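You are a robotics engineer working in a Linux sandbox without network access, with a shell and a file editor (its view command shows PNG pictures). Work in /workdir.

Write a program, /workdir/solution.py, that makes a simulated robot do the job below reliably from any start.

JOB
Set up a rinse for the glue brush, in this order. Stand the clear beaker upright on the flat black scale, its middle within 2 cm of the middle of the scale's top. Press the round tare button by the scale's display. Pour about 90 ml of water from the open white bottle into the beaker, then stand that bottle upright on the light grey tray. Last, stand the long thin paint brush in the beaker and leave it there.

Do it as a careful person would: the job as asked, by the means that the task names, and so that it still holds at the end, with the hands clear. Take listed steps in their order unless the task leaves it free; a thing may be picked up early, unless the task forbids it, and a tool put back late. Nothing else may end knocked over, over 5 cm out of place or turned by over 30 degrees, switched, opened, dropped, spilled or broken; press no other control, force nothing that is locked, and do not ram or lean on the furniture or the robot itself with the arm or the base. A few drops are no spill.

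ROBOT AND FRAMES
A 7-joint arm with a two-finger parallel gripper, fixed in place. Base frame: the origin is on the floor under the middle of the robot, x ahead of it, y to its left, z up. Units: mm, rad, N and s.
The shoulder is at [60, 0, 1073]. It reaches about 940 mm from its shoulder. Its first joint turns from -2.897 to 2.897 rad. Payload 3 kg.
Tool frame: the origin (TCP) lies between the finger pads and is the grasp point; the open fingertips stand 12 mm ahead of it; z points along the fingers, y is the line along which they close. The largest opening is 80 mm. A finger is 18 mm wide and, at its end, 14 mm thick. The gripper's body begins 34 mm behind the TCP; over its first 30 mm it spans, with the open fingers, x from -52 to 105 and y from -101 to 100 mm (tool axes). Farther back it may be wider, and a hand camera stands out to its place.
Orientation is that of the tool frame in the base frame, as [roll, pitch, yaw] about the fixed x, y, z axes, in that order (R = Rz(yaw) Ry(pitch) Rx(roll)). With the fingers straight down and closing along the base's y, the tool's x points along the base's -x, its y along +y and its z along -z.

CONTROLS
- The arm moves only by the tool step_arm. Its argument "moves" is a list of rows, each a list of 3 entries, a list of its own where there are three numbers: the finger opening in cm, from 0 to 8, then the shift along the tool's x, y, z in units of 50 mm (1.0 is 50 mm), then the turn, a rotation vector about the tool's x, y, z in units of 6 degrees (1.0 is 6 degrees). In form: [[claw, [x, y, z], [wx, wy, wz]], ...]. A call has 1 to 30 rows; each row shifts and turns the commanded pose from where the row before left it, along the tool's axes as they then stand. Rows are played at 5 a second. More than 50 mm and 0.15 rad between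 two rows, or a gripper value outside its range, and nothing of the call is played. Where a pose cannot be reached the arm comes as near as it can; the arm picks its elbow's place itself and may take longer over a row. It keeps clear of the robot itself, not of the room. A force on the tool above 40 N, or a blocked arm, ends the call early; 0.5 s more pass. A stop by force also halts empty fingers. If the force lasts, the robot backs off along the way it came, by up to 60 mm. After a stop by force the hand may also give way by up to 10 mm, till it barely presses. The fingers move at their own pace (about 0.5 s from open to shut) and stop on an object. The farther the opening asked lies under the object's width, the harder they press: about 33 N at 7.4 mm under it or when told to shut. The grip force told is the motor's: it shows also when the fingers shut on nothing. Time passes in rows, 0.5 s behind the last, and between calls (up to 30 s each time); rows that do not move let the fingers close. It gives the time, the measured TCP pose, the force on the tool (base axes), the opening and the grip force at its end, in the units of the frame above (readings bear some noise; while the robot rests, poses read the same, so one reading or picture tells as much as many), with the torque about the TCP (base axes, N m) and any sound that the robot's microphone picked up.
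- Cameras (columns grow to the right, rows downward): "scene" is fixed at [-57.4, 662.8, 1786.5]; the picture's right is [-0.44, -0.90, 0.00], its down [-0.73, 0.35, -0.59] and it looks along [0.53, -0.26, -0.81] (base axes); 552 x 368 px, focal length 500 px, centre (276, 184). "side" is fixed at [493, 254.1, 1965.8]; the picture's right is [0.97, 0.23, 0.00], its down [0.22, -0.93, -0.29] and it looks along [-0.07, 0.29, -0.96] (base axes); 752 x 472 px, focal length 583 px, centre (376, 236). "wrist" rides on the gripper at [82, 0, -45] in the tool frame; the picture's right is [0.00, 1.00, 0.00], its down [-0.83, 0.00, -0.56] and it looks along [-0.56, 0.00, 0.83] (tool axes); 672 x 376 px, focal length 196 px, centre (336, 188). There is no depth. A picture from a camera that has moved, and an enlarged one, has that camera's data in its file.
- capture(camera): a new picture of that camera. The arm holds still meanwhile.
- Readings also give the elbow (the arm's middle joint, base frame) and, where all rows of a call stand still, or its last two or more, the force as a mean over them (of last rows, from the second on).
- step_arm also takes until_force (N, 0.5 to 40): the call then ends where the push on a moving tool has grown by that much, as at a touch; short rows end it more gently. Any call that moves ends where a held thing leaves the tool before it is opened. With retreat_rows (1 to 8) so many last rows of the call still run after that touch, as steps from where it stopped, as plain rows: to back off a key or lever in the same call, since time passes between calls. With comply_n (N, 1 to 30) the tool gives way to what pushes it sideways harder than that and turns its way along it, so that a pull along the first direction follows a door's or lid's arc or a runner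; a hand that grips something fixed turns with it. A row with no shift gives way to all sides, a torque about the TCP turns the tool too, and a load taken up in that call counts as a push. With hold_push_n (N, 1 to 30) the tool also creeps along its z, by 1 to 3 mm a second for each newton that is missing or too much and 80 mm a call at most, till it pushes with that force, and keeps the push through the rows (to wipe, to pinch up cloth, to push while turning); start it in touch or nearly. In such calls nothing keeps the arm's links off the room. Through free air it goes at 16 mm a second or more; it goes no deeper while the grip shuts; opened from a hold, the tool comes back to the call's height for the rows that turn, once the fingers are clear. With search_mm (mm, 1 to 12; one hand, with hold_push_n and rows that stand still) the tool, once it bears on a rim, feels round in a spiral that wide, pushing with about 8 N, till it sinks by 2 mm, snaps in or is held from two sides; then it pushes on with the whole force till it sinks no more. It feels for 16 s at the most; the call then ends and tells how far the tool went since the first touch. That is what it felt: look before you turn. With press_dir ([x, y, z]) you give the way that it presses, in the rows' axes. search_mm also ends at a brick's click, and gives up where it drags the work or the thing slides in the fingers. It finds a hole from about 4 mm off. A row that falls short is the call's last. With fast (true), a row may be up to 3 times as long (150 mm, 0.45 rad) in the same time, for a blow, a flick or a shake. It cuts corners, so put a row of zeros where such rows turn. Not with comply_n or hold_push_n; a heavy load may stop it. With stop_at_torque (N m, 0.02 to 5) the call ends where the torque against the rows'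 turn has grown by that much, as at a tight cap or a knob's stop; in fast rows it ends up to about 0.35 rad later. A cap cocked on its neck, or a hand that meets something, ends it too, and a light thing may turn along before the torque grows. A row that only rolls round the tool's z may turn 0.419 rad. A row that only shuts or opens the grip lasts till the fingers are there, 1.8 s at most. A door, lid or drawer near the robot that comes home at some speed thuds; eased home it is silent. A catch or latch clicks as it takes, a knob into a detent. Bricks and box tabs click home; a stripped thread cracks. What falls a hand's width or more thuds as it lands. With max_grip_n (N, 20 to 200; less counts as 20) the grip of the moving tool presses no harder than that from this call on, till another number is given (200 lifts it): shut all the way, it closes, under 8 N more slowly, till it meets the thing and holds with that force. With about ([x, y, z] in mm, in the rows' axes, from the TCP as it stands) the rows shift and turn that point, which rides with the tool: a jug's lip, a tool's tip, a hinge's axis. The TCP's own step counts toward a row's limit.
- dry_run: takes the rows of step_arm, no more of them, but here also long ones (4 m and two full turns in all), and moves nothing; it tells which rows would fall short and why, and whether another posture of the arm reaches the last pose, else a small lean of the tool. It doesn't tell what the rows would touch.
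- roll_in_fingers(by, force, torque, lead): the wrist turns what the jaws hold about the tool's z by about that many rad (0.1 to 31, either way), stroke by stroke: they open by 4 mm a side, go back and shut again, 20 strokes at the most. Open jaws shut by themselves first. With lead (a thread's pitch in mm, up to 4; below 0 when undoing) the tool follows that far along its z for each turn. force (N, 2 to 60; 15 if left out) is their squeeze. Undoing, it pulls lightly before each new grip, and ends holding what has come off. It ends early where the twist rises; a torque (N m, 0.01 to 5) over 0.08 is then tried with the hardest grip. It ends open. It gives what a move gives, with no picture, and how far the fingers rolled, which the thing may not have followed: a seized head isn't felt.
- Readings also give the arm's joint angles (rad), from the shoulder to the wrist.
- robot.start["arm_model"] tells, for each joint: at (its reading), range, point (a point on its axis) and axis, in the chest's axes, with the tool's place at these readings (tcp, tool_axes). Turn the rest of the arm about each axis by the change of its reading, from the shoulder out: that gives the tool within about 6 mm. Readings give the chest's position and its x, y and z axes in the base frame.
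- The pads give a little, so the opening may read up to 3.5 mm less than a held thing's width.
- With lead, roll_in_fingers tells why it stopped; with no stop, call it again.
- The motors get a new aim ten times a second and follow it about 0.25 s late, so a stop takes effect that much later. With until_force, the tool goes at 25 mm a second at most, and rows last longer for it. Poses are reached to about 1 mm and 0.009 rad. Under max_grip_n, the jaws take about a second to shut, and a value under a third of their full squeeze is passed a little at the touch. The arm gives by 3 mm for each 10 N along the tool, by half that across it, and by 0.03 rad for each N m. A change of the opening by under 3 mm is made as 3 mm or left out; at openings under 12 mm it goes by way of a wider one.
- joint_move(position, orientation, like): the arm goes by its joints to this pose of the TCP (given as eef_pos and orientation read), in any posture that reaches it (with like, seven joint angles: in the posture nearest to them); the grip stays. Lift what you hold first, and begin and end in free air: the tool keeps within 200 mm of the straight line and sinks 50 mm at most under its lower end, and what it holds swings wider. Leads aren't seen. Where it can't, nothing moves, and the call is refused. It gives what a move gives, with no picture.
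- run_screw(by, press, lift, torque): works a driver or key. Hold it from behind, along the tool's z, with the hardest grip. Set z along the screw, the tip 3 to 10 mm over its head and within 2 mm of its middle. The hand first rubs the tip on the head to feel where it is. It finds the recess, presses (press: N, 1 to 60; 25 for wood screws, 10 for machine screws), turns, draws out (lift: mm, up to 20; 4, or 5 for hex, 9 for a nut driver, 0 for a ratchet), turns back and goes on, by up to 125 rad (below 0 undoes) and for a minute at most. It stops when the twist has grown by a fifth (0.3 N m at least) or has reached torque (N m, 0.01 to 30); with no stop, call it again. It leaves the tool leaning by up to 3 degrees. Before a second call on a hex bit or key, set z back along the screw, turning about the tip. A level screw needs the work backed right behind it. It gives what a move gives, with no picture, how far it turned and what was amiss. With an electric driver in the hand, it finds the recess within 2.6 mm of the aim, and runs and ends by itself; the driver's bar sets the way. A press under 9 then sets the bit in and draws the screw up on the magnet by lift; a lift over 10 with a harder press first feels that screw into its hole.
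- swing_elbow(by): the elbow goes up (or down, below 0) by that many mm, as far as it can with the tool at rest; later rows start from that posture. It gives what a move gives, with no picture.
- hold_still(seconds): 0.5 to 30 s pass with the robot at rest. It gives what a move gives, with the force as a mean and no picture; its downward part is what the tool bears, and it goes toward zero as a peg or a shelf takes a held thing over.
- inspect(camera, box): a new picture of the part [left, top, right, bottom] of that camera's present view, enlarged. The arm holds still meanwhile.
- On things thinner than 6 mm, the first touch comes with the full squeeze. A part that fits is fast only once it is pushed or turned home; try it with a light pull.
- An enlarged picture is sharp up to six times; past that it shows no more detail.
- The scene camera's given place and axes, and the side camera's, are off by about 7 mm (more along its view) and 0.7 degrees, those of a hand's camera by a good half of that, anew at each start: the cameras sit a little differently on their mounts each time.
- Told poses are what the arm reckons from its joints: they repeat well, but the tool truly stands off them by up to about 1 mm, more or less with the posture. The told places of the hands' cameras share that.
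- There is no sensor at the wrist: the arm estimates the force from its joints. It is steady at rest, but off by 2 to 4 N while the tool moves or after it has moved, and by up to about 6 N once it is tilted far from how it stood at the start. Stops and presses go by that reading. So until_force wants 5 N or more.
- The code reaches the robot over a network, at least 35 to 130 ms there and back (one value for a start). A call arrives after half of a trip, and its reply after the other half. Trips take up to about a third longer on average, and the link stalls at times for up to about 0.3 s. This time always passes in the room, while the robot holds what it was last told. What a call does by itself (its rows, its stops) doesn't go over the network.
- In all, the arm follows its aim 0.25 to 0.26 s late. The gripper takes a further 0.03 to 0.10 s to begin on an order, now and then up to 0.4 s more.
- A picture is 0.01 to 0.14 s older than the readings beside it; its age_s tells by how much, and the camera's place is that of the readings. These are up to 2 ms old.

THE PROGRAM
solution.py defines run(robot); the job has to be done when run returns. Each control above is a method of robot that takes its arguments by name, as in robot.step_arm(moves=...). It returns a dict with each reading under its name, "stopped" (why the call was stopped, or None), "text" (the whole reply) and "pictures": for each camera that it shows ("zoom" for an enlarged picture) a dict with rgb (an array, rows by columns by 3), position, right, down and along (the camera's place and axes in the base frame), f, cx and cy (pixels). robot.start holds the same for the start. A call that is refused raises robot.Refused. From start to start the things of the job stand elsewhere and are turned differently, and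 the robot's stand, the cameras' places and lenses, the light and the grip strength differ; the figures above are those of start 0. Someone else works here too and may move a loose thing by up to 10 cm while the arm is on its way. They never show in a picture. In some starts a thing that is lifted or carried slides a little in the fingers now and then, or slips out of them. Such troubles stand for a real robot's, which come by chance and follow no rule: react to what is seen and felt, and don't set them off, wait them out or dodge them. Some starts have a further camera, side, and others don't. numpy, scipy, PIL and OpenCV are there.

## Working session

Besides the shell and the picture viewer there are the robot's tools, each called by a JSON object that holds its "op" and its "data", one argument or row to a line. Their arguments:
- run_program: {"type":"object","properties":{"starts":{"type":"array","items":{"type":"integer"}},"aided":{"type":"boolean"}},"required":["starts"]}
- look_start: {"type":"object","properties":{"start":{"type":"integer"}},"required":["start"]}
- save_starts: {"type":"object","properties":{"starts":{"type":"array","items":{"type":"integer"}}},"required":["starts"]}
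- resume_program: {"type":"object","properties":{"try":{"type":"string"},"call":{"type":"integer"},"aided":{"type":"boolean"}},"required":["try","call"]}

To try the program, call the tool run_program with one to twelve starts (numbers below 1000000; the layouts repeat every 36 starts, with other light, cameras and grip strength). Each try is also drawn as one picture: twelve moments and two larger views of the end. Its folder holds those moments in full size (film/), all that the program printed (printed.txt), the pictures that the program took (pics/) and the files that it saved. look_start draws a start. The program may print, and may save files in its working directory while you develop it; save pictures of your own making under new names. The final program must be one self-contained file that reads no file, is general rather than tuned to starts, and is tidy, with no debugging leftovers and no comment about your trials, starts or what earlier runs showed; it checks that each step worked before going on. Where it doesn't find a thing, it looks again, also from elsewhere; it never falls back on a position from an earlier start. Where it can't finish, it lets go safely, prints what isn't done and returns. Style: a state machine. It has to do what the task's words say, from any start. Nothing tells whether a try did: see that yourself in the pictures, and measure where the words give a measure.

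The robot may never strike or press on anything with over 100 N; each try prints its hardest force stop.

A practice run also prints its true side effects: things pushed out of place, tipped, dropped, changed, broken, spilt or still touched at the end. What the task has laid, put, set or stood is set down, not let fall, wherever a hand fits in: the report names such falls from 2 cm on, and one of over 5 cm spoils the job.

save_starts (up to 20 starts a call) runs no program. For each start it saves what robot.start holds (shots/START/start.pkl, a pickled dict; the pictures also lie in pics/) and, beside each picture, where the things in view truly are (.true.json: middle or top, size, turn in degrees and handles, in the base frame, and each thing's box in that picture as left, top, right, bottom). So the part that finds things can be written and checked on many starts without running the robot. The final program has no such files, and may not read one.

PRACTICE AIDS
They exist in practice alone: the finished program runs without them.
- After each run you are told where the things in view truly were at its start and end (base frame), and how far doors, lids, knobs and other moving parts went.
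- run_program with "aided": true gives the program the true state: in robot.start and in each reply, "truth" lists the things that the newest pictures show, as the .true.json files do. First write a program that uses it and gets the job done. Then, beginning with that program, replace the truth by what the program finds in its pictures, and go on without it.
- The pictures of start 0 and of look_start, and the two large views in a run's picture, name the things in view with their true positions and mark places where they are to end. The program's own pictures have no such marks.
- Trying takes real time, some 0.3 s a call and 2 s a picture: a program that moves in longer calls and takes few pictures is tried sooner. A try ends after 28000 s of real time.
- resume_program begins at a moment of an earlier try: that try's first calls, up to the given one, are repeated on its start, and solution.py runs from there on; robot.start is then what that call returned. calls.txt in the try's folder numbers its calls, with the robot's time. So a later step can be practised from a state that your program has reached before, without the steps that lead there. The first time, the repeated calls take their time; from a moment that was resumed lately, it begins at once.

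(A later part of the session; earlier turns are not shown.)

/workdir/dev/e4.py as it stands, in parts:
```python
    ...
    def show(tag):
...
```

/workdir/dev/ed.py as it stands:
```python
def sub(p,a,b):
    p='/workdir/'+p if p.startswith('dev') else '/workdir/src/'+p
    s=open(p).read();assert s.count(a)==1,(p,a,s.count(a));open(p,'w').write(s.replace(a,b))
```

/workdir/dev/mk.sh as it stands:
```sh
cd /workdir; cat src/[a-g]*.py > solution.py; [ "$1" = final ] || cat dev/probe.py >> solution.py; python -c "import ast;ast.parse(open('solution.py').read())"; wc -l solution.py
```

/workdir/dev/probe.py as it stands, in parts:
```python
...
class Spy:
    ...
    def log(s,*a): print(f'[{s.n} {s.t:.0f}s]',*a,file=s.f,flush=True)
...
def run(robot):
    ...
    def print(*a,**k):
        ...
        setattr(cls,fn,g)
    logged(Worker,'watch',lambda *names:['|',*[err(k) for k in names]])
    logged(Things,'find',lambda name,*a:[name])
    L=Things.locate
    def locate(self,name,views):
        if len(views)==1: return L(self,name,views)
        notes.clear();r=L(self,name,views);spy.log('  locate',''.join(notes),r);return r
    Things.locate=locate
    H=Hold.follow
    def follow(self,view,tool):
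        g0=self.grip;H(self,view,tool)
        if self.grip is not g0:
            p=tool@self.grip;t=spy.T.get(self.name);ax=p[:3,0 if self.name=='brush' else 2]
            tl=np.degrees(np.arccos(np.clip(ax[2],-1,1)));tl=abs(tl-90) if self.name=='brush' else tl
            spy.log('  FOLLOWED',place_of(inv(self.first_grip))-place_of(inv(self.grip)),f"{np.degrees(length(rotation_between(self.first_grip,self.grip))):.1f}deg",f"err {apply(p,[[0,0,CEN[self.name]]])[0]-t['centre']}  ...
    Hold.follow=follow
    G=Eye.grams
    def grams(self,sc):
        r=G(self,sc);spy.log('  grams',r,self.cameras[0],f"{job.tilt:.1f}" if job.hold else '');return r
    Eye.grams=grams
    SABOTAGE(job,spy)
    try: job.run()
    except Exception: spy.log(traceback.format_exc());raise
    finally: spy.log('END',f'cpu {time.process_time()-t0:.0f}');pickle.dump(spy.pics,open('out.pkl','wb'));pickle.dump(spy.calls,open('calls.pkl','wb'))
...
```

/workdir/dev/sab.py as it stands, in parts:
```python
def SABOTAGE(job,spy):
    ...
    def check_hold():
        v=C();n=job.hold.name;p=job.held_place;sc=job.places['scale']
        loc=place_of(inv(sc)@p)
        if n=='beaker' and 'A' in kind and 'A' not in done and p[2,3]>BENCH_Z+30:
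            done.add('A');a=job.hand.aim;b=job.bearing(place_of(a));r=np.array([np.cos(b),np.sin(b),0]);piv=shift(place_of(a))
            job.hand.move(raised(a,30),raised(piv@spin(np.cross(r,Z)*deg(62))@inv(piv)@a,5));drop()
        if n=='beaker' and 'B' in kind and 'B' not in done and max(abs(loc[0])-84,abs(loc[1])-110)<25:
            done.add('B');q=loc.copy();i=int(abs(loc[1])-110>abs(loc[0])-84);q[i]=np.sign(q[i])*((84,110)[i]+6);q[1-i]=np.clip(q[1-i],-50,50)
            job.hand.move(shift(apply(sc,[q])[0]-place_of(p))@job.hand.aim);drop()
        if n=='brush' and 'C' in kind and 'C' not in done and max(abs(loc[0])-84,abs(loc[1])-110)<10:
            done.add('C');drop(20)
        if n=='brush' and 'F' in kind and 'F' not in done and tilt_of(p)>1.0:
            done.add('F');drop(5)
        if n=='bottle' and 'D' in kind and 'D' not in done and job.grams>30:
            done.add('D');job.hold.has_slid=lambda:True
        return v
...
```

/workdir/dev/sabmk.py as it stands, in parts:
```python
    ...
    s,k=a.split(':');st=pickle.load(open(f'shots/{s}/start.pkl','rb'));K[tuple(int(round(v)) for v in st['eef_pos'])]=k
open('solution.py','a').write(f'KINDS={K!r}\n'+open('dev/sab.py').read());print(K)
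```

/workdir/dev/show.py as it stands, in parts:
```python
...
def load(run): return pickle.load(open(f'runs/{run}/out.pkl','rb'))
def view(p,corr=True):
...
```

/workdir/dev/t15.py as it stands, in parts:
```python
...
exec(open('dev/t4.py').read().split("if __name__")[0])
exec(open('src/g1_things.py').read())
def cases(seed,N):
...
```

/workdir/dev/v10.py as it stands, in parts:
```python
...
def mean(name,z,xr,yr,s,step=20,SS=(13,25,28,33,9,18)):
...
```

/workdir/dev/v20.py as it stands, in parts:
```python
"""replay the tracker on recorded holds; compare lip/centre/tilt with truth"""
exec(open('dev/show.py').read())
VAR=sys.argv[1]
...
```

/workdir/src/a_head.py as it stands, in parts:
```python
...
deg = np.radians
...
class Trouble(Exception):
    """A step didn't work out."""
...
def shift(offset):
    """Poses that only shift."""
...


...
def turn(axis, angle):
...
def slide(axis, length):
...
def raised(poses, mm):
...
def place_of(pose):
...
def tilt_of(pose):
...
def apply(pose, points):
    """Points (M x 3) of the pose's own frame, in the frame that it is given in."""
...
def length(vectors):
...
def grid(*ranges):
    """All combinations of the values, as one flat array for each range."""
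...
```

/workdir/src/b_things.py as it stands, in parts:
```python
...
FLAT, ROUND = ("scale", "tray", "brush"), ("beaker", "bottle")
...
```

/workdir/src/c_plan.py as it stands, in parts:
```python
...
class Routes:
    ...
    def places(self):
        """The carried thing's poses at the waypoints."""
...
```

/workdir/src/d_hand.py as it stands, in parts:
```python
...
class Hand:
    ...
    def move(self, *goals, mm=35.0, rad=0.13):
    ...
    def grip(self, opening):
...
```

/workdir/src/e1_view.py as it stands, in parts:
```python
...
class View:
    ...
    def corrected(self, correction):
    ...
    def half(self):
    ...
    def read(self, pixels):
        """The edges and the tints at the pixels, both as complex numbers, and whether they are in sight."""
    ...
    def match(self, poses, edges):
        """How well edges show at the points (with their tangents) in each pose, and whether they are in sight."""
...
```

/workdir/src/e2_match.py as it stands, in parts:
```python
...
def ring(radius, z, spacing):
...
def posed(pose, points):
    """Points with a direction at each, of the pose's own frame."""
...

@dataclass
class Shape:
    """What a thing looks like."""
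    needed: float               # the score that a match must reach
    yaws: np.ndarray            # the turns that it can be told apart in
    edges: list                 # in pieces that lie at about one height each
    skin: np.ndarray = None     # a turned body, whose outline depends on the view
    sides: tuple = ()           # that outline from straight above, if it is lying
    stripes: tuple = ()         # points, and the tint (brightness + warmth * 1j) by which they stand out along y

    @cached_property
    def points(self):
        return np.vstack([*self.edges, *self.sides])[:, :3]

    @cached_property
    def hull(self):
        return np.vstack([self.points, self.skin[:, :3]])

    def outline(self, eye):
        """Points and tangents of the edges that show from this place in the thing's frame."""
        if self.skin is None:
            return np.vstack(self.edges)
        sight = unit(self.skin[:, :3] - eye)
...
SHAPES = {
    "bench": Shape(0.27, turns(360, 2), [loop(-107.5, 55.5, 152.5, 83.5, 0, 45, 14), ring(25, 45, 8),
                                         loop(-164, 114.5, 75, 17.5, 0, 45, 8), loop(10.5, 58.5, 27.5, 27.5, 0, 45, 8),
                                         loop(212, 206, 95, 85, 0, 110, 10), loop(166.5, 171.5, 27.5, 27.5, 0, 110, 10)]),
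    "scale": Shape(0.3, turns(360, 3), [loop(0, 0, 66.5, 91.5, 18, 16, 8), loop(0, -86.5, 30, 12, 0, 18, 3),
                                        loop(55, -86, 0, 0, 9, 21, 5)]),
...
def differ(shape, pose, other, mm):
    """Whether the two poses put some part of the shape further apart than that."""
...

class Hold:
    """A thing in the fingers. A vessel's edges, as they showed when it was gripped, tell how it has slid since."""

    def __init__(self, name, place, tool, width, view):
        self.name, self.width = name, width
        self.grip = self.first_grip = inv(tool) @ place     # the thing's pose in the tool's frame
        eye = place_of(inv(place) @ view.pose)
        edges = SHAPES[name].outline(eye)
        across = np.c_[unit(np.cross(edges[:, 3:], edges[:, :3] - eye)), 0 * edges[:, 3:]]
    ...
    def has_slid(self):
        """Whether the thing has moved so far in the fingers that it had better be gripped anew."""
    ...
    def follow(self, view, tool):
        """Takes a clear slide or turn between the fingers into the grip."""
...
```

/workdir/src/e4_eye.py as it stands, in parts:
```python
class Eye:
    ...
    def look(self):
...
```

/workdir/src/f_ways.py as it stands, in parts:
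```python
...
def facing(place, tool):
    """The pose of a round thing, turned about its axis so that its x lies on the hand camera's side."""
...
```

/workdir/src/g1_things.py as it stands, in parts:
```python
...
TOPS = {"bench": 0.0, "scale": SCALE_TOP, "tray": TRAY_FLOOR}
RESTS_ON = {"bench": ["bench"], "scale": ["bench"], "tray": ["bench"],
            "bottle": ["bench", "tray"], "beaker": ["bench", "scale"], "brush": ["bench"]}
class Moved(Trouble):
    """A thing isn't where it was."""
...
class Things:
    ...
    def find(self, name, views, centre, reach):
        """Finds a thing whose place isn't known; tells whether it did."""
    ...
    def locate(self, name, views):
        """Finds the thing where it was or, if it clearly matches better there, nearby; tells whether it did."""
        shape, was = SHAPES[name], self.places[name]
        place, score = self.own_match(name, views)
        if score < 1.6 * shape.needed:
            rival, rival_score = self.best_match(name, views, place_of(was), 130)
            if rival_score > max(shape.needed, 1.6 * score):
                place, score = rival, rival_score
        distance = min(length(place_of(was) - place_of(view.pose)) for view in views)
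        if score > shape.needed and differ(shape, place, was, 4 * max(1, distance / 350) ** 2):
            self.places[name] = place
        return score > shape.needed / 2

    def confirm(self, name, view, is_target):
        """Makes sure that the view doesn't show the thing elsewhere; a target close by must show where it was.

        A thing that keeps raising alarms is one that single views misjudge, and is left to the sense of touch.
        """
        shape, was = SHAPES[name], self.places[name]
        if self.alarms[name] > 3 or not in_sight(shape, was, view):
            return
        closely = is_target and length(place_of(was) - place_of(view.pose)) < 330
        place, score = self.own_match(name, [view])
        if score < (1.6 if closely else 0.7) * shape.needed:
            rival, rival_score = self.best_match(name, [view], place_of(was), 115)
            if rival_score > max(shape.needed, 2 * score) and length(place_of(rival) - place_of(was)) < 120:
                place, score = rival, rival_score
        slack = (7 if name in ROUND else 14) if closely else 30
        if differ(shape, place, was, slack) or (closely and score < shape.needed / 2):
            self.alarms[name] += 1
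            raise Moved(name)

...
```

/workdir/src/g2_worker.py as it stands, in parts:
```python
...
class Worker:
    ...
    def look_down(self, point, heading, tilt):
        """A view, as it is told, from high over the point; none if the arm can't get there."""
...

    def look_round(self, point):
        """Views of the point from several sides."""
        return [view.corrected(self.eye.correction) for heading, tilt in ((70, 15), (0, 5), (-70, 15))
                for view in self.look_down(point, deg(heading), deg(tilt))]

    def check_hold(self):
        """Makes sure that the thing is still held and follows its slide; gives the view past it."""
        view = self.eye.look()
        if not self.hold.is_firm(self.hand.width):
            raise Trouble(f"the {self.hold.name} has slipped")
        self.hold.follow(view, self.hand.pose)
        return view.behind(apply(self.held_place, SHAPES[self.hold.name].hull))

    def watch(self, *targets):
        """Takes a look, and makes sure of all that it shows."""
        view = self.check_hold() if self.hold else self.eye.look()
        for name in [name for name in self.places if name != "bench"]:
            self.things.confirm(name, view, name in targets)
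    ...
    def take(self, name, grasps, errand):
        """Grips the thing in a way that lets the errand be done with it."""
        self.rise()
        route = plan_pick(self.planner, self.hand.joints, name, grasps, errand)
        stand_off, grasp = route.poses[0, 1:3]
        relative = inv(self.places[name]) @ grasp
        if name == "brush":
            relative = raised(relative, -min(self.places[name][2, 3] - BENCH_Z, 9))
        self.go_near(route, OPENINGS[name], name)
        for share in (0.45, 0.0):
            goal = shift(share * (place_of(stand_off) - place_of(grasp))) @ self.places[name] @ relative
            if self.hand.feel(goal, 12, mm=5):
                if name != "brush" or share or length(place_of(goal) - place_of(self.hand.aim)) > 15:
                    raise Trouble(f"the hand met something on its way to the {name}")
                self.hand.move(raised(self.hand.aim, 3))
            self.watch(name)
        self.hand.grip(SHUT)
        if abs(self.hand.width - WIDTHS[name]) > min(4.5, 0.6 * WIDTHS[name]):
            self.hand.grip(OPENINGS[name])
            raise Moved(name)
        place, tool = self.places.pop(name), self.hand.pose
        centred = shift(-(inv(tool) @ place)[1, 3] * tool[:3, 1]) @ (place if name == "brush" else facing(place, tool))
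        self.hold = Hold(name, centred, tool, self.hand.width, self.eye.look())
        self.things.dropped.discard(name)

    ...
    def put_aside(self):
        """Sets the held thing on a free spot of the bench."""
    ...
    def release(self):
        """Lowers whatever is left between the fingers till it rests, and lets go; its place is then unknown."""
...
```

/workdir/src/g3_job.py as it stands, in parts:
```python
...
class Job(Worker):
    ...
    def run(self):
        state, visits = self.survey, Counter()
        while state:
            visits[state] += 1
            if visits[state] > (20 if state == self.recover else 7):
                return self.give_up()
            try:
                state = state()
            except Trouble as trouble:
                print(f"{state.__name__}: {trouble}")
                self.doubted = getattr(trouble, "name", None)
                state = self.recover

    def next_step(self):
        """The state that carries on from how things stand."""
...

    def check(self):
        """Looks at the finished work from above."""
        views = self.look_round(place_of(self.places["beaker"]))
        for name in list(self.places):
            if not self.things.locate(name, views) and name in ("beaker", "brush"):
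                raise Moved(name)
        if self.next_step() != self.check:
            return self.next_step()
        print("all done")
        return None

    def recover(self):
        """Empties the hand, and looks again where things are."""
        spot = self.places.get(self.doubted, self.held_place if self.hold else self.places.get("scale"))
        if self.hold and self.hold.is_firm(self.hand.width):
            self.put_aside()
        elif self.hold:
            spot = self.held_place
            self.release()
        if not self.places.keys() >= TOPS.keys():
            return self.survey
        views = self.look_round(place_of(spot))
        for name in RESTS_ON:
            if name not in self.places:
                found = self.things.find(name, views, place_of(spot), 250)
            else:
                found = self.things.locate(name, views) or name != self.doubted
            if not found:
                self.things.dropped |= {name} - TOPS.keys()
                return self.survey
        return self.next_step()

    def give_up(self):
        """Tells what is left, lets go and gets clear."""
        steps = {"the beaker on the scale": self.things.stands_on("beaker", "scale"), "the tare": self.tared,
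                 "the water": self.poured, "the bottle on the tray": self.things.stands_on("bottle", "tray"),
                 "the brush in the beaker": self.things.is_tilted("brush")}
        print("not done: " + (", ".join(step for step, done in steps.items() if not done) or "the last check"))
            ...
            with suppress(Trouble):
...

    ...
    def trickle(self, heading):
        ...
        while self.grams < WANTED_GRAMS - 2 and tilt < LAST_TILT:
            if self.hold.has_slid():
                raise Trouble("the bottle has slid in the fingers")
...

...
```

```bash
cd /workdir && cat > dev/v22.py <<'E'
"""mouth tracker, 2D"""
exec(open('dev/show.py').read())
MM=float(sys.argv[1]);R=float(sys.argv[2])
def red(v): 
    v=replace(v,screens=());return v.half if MM==2 else v
def slid(grip,angle,mm): return turn(Y,angle)@grip@slide(Z,mm)
E=[];ev=[]
for run in sys.argv[3:]:
    P=[p for p in load(run) if p['kind']=='wrist'];g0=None;out=[]
    for i,p in enumerate(P):
        if p['held']!='bottle': g0=None;continue
        if g0 is None:
            q=P[i-1];g0=p['grip'];v=red(view(q));ringp=np.vstack([ring(r,148,1.5) for r in eval('(11.4,13.0)' if R==0 else f'({R},)')])
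            x,y,z=grid(*[np.arange(-3,3.1,.3)]*2,np.arange(-4,4.1,.5))
            m,_=v.match(q['tool']@g0@shift(np.c_[x,y,z]),ringp);b=m.mean(1).argmax();off=np.array([x[b],y[b],z[b]]);edges=posed(shift(off),ringp);out.append(f'init {off} {m.mean(1).max():.2f}')
        a,mm=grid(np.arange(-20,20.1,.4),np.arange(-12,12.1,.5));G=slid(g0,deg(a),mm)
        m,c=red(view(p)).match(p['tool']@G,edges);sc=m.sum(1)/np.maximum(c.sum(1),.6*len(edges))-.004*abs(a)-.006*abs(mm);b=sc.argmax();T=p['T']['bottle']
        pose=p['tool']@G[b];e=length(apply(pose,[[0,0,74]])[0]-T['centre']);dt=T['tilt']-np.degrees(tilt_of(pose))
        if e>30: continue
        E.append((e,abs(dt),sc[b]))
        if e>3.5 or abs(dt)>2.6 or abs(a[b])>3.5: out.append(f"{p['n']}:a{a[b]:.0f} m{mm[b]:.0f} s{sc[b]:.2f}/{sc[len(sc)//2]:.2f} e{e:.0f} dt{dt:.0f};")
    print(run[2:],*out[:7],flush=True)
print(np.percentile(E,[0,2,50,98,100],axis=0).T*[[1],[1],[100]])
E
R="021_start25 021_start22 021_start13 020_start28 019_start9 019_start13 018_start0 018_start13 018_start28 018_start30 018_start27 018_start32 018_start9 016_start1 016_start4 016_start21"
(python dev/v22.py 2 11.4 $R > /tmp/a.txt & python dev/v22.py 1 11.4 $R > /tmp/b.txt; wait); cat /tmp/a.txt | cut -c1-230; echo; cat /tmp/b.txt | cut -c1-230
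```

```text
1_start25 init [-0.9 -0.9  1. ] 0.48 279:a4 m0 s0.35/-0.11 e1 dt-2; 287:a4 m2 s0.42/-0.11 e2 dt-1; 295:a4 m0 s0.32/-0.07 e1 dt-2; 303:a4 m-0 s0.42/-0.07 e1 dt-1; 311:a5 m-0 s0.40/-0.09 e1 dt-1; 319:a4 m-0 s0.42/-0.09 e1 dt-1;
1_start22 init [ 1.2 -1.5  0. ] 0.52 169:a3 m0 s0.20/0.18 e1 dt4; 173:a-2 m-2 s0.21/0.17 e2 dt-3; 177:a5 m-1 s0.21/0.13 e1 dt5; 247:a6 m-2 s0.24/0.15 e3 dt-5;
1_start13 init [-0.6 -0.9  0.5] 0.50 131:a2 m6 s0.33/0.25 e6 dt2; 143:a0 m4 s0.32/0.23 e4 dt0; 147:a3 m6 s0.32/0.19 e6 dt2; 151:a1 m4 s0.31/0.20 e5 dt1; 155:a3 m6 s0.36/0.17 e7 dt3; 159:a3 m6 s0.31/0.25 e7 dt3;
0_start28 init [ 1.2 -0.3  0. ] 0.59
9_start9 init [-1.2 -0.3  0.5] 0.51 180:a-0 m3 s0.38/0.35 e4 dt-1; 184:a-0 m4 s0.44/0.27 e4 dt-0; 188:a-0 m3 s0.44/0.30 e4 dt-0; 192:a-0 m3 s0.39/0.32 e4 dt-0; 200:a-0 m3 s0.46/0.25 e4 dt-1; 208:a-0 m3 s0.44/0.38 e4 dt0;
9_start13 init [-0.6 -0.9  0.5] 0.49 121:a2 m7 s0.38/0.24 e7 dt2; 125:a2 m6 s0.37/0.24 e7 dt2; 129:a2 m6 s0.37/0.14 e6 dt2; 141:a2 m6 s0.32/0.14 e7 dt2; 145:a2 m7 s0.35/0.11 e8 dt2; 149:a2 m8 s0.34/0.10 e7 dt2;
8_start0 init [ 0.3 -0.6  1.5] 0.54
8_start13 init [-0.6 -0.9  0.5] 0.46 136:a-3 m-2 s0.30/0.25 e2 dt-3; 144:a3 m7 s0.35/0.10 e7 dt3; 156:a1 m4 s0.33/0.21 e5 dt0; 160:a1 m4 s0.33/0.19 e5 dt0; 163:a0 m4 s0.32/0.19 e5 dt0;
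8_start28 init [-0.  -0.3  0.5] 0.58
8_start30 init [-0.9 -0.3  0.5] 0.54 85:a-3 m0 s0.31/-0.04 e1 dt-3; 171:a-3 m0 s0.30/-0.05 e2 dt-3; 177:a-3 m0 s0.23/-0.04 e3 dt-3;
8_start27 init [ 0.3 -0.3  1. ] 0.42 init [-0.  -0.3  1.5] 0.44
8_start32 init [-0.3  0.3  0. ] 0.53 128:a3 m7 s0.48/0.19 e7 dt3; 136:a3 m6 s0.44/0.18 e7 dt3;
8_start9 init [-0.6 -0.3  0.5] 0.49 142:a-3 m0 s0.45/0.20 e1 dt-3; 146:a-3 m0 s0.46/0.10 e1 dt-3; 150:a-3 m0 s0.49/0.28 e2 dt-3; 154:a-3 m0 s0.48/0.17 e2 dt-3; 157:a-3 m0 s0.50/0.19 e2 dt-3; 160:a-3 m0 s0.46/0.07 e1 dt-3;
6_start1 init [-0.3 -0.   0.5] 0.60 147:a0 m3 s0.41/0.18 e4 dt0; 161:a1 m3 s0.43/0.19 e4 dt0;
6_start4 init [-0.   0.3  0.5] 0.56 83:a3 m9 s0.45/0.30 e9 dt3;
6_start21 init [-0.9 -1.2  0.5] 0.55 136:a-3 m0 s0.26/-0.02 e2 dt-3; 139:a-3 m-0 s0.20/0.01 e2 dt-4; 144:a4 m0 s0.22/0.00 e1 dt3; 148:a4 m1 s0.19/0.01 e1 dt3; 152:a4 m0 s0.15/0.00 e1 dt3; 160:a-3 m-3 s0.18/0.00 e5 dt-3;
[[ 0.1  0.4  1.6  6.4  9.2]
 [ 0.   0.   0.6  3.2  4.9]
 [12.6 18.9 39.3 52.8 59.3]]

1_start25 init [-0.9 -0.9  1. ] 0.70 155:a-0 m3 s0.32/0.13 e4 dt-0; 279:a4 m0 s0.39/-0.01 e1 dt-2; 287:a4 m-0 s0.63/-0.04 e1 dt-1; 295:a5 m0 s0.25/-0.09 e1 dt-1; 303:a4 m-0 s0.61/-0.05 e1 dt-1; 311:a5 m-0 s0.56/-0.05 e1 dt-1;
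1_start22 init [ 0.9 -1.2  0.5] 0.58 166:a4 m0 s0.17/0.05 e1 dt3; 177:a5 m-1 s0.18/0.01 e1 dt5; 185:a5 m-0 s0.21/-0.04 e1 dt5; 217:a-6 m-4 s0.27/-0.10 e5 dt-6; 228:a-7 m-6 s0.31/-0.00 e7 dt-8; 245:a-0 m-4 s0.18/-0.05 e4 dt1;
1_start13 init [-0.6 -0.9  0.5] 0.68 99:a0 m4 s0.35/0.29 e4 dt-0; 103:a0 m4 s0.49/0.47 e4 dt-0; 115:a0 m4 s0.26/0.14 e4 dt0; 139:a0 m4 s0.34/0.25 e4 dt0; 143:a0 m4 s0.32/0.10 e4 dt0; 151:a2 m6 s0.24/0.09 e6 dt2;
0_start28 init [ 1.2 -0.3  0. ] 0.71
9_start9 init [-1.2 -0.3  0.5] 0.65 180:a-0 m4 s0.36/0.28 e5 dt-0; 192:a-0 m3 s0.38/0.26 e4 dt0; 208:a-0 m4 s0.38/0.23 e4 dt0; 211:a-0 m4 s0.38/0.19 e4 dt0; 214:a-0 m4 s0.32/0.18 e5 dt-0; 217:a-0 m4 s0.35/0.33 e4 dt0;
9_start13 init [-0.6 -0.6  0.5] 0.65 141:a0 m4 s0.38/0.16 e5 dt0; 145:a1 m4 s0.34/0.21 e5 dt0; 149:a1 m4 s0.38/0.10 e4 dt0; init [ 1.5 -1.2  1. ] 0.66 216:a1 m4 s0.35/0.31 e4 dt1; 228:a1 m4 s0.37/0.24 e4 dt0;
8_start0 init [-0.  -0.6  1. ] 0.71 183:a-3 m0 s0.38/-0.04 e2 dt-3; 191:a-3 m0 s0.39/0.04 e2 dt-3; 201:a-3 m0 s0.36/0.10 e2 dt-3;
8_start13 init [-0.9 -0.6  0.5] 0.62 128:a0 m4 s0.29/-0.04 e5 dt-0; 144:a0 m4 s0.39/0.02 e4 dt0; 148:a0 m4 s0.47/-0.03 e5 dt1; 156:a0 m4 s0.50/0.10 e5 dt-0; 160:a0 m4 s0.50/0.08 e5 dt-0; 163:a-0 m4 s0.47/0.06 e4 dt-0;
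8_start28 init [-0.  -0.3  0.5] 0.69 96:a1 m5 s0.28/-0.09 e5 dt1; 147:a0 m4 s0.27/0.08 e4 dt-0;
8_start30 init [-0.9 -0.3  0.5] 0.68 85:a-4 m-2 s0.20/-0.05 e3 dt-4; 163:a-3 m-2 s0.28/-0.02 e4 dt-3; 171:a-3 m0 s0.24/-0.11 e2 dt-3; 175:a-3 m-2 s0.26/-0.05 e3 dt-3; 177:a-3 m0 s0.23/-0.08 e3 dt-3; 187:a-3 m-2 s0.27/-0.03 e3 dt-3
8_start27 init [ 0.3 -0.3  1. ] 0.56 init [-0.  -0.3  1.5] 0.62
8_start32 init [-0.3  0.3  0. ] 0.71 97:a0 m3 s0.40/-0.03 e4 dt0; 104:a3 m6 s0.34/0.04 e6 dt3; 128:a3 m8 s0.39/-0.00 e8 dt3; 136:a3 m6 s0.34/-0.10 e7 dt3; 156:a3 m7 s0.38/-0.04 e7 dt3; 159:a3 m7 s0.39/-0.03 e8 dt3;
8_start9 init [-0.6 -0.3  0.5] 0.63 94:a-1 m2 s0.33/0.10 e4 dt-1; 130:a-0 m4 s0.32/0.13 e4 dt-0; 138:a-2 m2 s0.38/0.12 e4 dt-1; 146:a-3 m0 s0.37/0.07 e1 dt-3; 150:a-3 m0 s0.37/0.23 e2 dt-3; 154:a-3 m0 s0.33/0.10 e2 dt-3;
6_start1 init [-0.3 -0.   0.5] 0.77 85:a-1 m4 s0.20/-0.07 e4 dt-1;
6_start4 init [-0.3  0.3  0. ] 0.71 83:a-1 m4 s0.38/-0.15 e4 dt-1; 126:a3 m10 s0.33/0.00 e9 dt3; 138:a3 m10 s0.43/0.22 e10 dt3; 146:a3 m10 s0.38/0.14 e10 dt3; 154:a4 m10 s0.41/0.15 e10 dt4; 176:a3 m10 s0.42/0.06 e10 dt-3;
6_start21 init [-0.9 -1.2  0.5] 0.67 136:a-4 m-2 s0.20/-0.04 e3 dt-4; 139:a-2 m-4 s0.19/-0.01 e5 dt-3; 144:a4 m0 s0.18/-0.01 e1 dt3; 148:a-0 m4 s0.17/-0.05 e4 dt-1; 152:a1 m6 s0.16/-0.03 e7 dt0; 156:a-0 m4 s0.19/-0.04 e4 dt-1;
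[[ 0.3  0.4  1.6  6.8 13. ]
 [ 0.   0.   0.6  3.6 11.4]
 [14.9 16.9 39.1 68.8 71.2]]
```

```bash
cd /workdir && cat > /tmp/e7.py <<'E'
exec(open('dev/ed.py').read())
s=open('src/e2_match.py').read()
s=s[:s.index('class Hold:')]+'''@dataclass
class Hold:
    """A thing in the fingers."""
    name: str
    grip: np.ndarray        # its pose in the tool's frame
    width: float
    has_slid: bool = False

    def is_firm(self, width):
        """Whether this opening of the fingers shows that they still have the thing by the same part."""
        return width > self.width - min(4, self.width / 2)

    def follow_mouth(self, view, tool):
        """Sees by the bottle's mouth whether it has swivelled far between the fingers, and allows for that."""
        angles, aside, sag = grid(np.arange(-22, 22.1, 0.5), np.arange(-1.5, 1.6, 0.5), np.arange(-5, 1.6, 0.7))
        grips = turn(Y, deg(angles)) @ slide(Y, aside) @ self.grip @ slide(Z, sag)
        match, clear = replace(view, screens=()).half.match(tool @ grips, SHAPES["bottle"].edges[0])
        scores = match.mean(1) / np.maximum(clear.mean(1), 0.6) - 0.005 * abs(angles) - 0.01 * abs(sag)
        best = scores.argmax()
        if abs(angles[best]) > 8 and scores[best] > 0.22:
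            self.grip, self.has_slid = grips[best], True
'''
open('src/e2_match.py','w').write(s)
sub('g2_worker.py','''        self.hold.follow(view, self.hand.pose)
''','''        if self.hold.name == "bottle":
            self.hold.follow_mouth(view, self.hand.pose)
''')
sub('g2_worker.py','''        """Makes sure that the thing is still held and follows its slide; gives the view past it."""''','''        """Makes sure that the thing is still held, and how; gives the view past it."""''')
sub('g2_worker.py','''        centred = shift(-(inv(tool) @ place)[1, 3] * tool[:3, 1]) @ (place if name == "brush" else facing(place, tool))
        self.hold = Hold(name, centred, tool, self.hand.width, self.eye.look())
''','''        grip = inv(tool) @ (facing(place, tool) if name in ROUND else place)
        grip[1, 3] = 0      # the fingers have centred it
        self.hold = Hold(name, grip, self.hand.width)
''')
sub('g2_worker.py','''                    raise Trouble(f"the hand met something on its way to the {name}")
                self.hand.move(raised(self.hand.aim, 3))
''','''                    raise Trouble(f"the hand met something on its way to the {name}")
''')
sub('g3_job.py','if self.hold.has_slid():','if self.hold.has_slid:')
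sub('g1_things.py','''        distance = min(length(place_of(was) - place_of(view.pose)) for view in views)
        if score > shape.needed and differ(shape, place, was, 4 * max(1, distance / 350) ** 2):
''','''        if score > shape.needed and differ(shape, place, was, 4):
''')
sub('g1_things.py','self.alarms[name] > 3','self.alarms[name] >= 3')
sub('g2_worker.py','''    def look_round(self, point):
        """Views of the point from several sides."""
        return [view.corrected(self.eye.correction) for heading, tilt in ((70, 15), (0, 5), (-70, 15))
                for view in self.look_down(point, deg(heading), deg(tilt))]
''','''    def look_round(self, point):
        """Looks at the point from several sides, for lost things and at those near it; tells which don't show."""
        views = [view.corrected(self.eye.correction) for heading, tilt in ((70, 15), (0, 5), (-70, 15))
                 for view in self.look_down(point, deg(heading), deg(tilt))]
        if not views:
            raise Trouble("the hand can't get a view from above")
        missing = set()
        for name in RESTS_ON:
            if name not in self.places:
                found = self.things.find(name, views, point, 250)
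            else:
                near = name != "bench" and length((place_of(self.places[name]) - point)[:2]) < 220
                found = not near or self.things.locate(name, views)
            if not found:
                missing.add(name)
        return missing
''')
s=open('src/g3_job.py').read()
a=s.index('    def check(self):');b=s.index('    def give_up(self):')
s=s[:a]+'''    def check(self):
        """Looks at the finished work from above."""
        for name, others in (("bottle", []), ("beaker", ["brush"])):
            for missing in self.look_round(place_of(self.places[name])) & {name, *others}:
                raise Moved(missing)
        if self.next_step() != self.check:
            return self.next_step()
        print("all done")
        return None

    def recover(self):
        """Empties the hand, and looks again where things are."""
        spots = [self.places[self.doubted]] if self.doubted in self.places else []
        if self.hold:
            name, spot = self.hold.name, self.held_place
            if self.hold.is_firm(self.hand.width):
                self.put_aside()
            else:
                self.release()
            spots.append(self.places.get(name, spot))
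        if not self.places.keys() >= TOPS.keys():
            return self.survey
        for spot in spots or [self.places["scale"]]:
            missing = self.look_round(place_of(spot))
            if self.doubted in missing or missing - self.places.keys():
                self.things.dropped |= missing - TOPS.keys()
                return self.survey
        return self.next_step()

'''+s[b:]
s=s.replace('(20 if state == self.recover else 7)','(20 if state == self.recover else 8)')
open('src/g3_job.py','w').write(s)
E
python /tmp/e7.py; cat > dev/v23.py <<'E'
exec(open('dev/show.py').read())
import collections
S=collections.defaultdict(list);rng=np.random.default_rng(0)
for run in sys.argv[1:]:
    P=[p for p in load(run) if p['kind']=='wrist'];g0=None
    for p in P:
        if p['held']!='bottle': g0=None;continue
        if g0 is None: g0=p['grip']
        T=p['T']['bottle'];v=view(p)
        if length(apply(p['tool']@g0,[[0,0,74]])[0]-T['centre'])>15: continue
        for off in (0,rng.choice([-15,-11,11,15])):
            h=Hold('bottle',turn(Y,deg(off))@g0,58);t=time.time();h.follow_mouth(v,p['tool']);t=time.time()-t
            dt=T['tilt']-np.degrees(tilt_of(p['tool']@h.grip));S[int(off)].append((h.has_slid,abs(dt)*h.has_slid,t))
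            if off==0 and h.has_slid: print('alarm',run,p['n'],dt)
for k,x in sorted(S.items()): x=np.array(x);print(k,len(x),f'flagged {x[:,0].mean():.2f} err',np.percentile(x[:,1],[50,95,100]),f'{x[:,2].mean():.2f}s')
E
(python dev/v23.py 021_start25 021_start22 021_start13 020_start28 019_start9 019_start13 018_start0 018_start13 > /tmp/a.txt & python dev/v23.py 018_start28 018_start30 018_start27 018_start32 018_start9 016_start1 016_start4 016_start21 > /tmp/b.txt; wait); cat /tmp/a.txt /tmp/b.txt
```

```text
-15 86 flagged 0.99 err [1.  2.7 6.9] 0.05s
-11 87 flagged 0.97 err [0.8 1.9 3. ] 0.05s
0 380 flagged 0.00 err [0. 0. 0.] 0.05s
11 96 flagged 0.95 err [0.8 2.4 2.5] 0.05s
15 111 flagged 0.95 err [0.9 2.4 3.6] 0.05s
-15 74 flagged 1.00 err [0.5 1.9 6.5] 0.05s
-11 71 flagged 0.99 err [0.7 1.8 2.1] 0.05s
0 314 flagged 0.00 err [0. 0. 0.] 0.05s
11 76 flagged 1.00 err [0.6 1.9 3.2] 0.05s
15 93 flagged 1.00 err [0.6 2.2 2.7] 0.05s
```

```bash
cd /workdir && cat > /tmp/e8.py <<'E'
exec(open('dev/ed.py').read())
sub('g3_job.py','''        for name, others in (("bottle", []), ("beaker", ["brush"])):
            for missing in self.look_round(place_of(self.places[name])) & {name, *others}:
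                raise Moved(missing)
''','''        for names in (["bottle"], ["beaker", "brush"]):
            missing = self.look_round(place_of(self.places[names[0]])).intersection(names)
            if missing:
                raise Moved(min(missing))
''')
s=open('dev/probe.py').read()
s=s.replace('H=Hold.follow\n','H=Hold.follow_mouth\n').replace('Hold.follow=follow','Hold.follow_mouth=follow').replace('self.first_grip','g0')
open('dev/probe.py','w').write(s)
s=open('dev/sab.py').read().replace('has_slid=lambda:True','has_slid=True');open('dev/sab.py','w').write(s)
E
python /tmp/e8.py; sh dev/mk.sh; cat > dev/sum.sh <<'E'
for d in runs/$1_start*; do echo "== $d $(tail -1 $d/log.txt)"; grep -E "SLIDE|MOVED|FOLLOWED|Error|heard" $d/log.txt | cut -c1-140 | head -${2:-6}; done
E
```

```text
1743 solution.py
```

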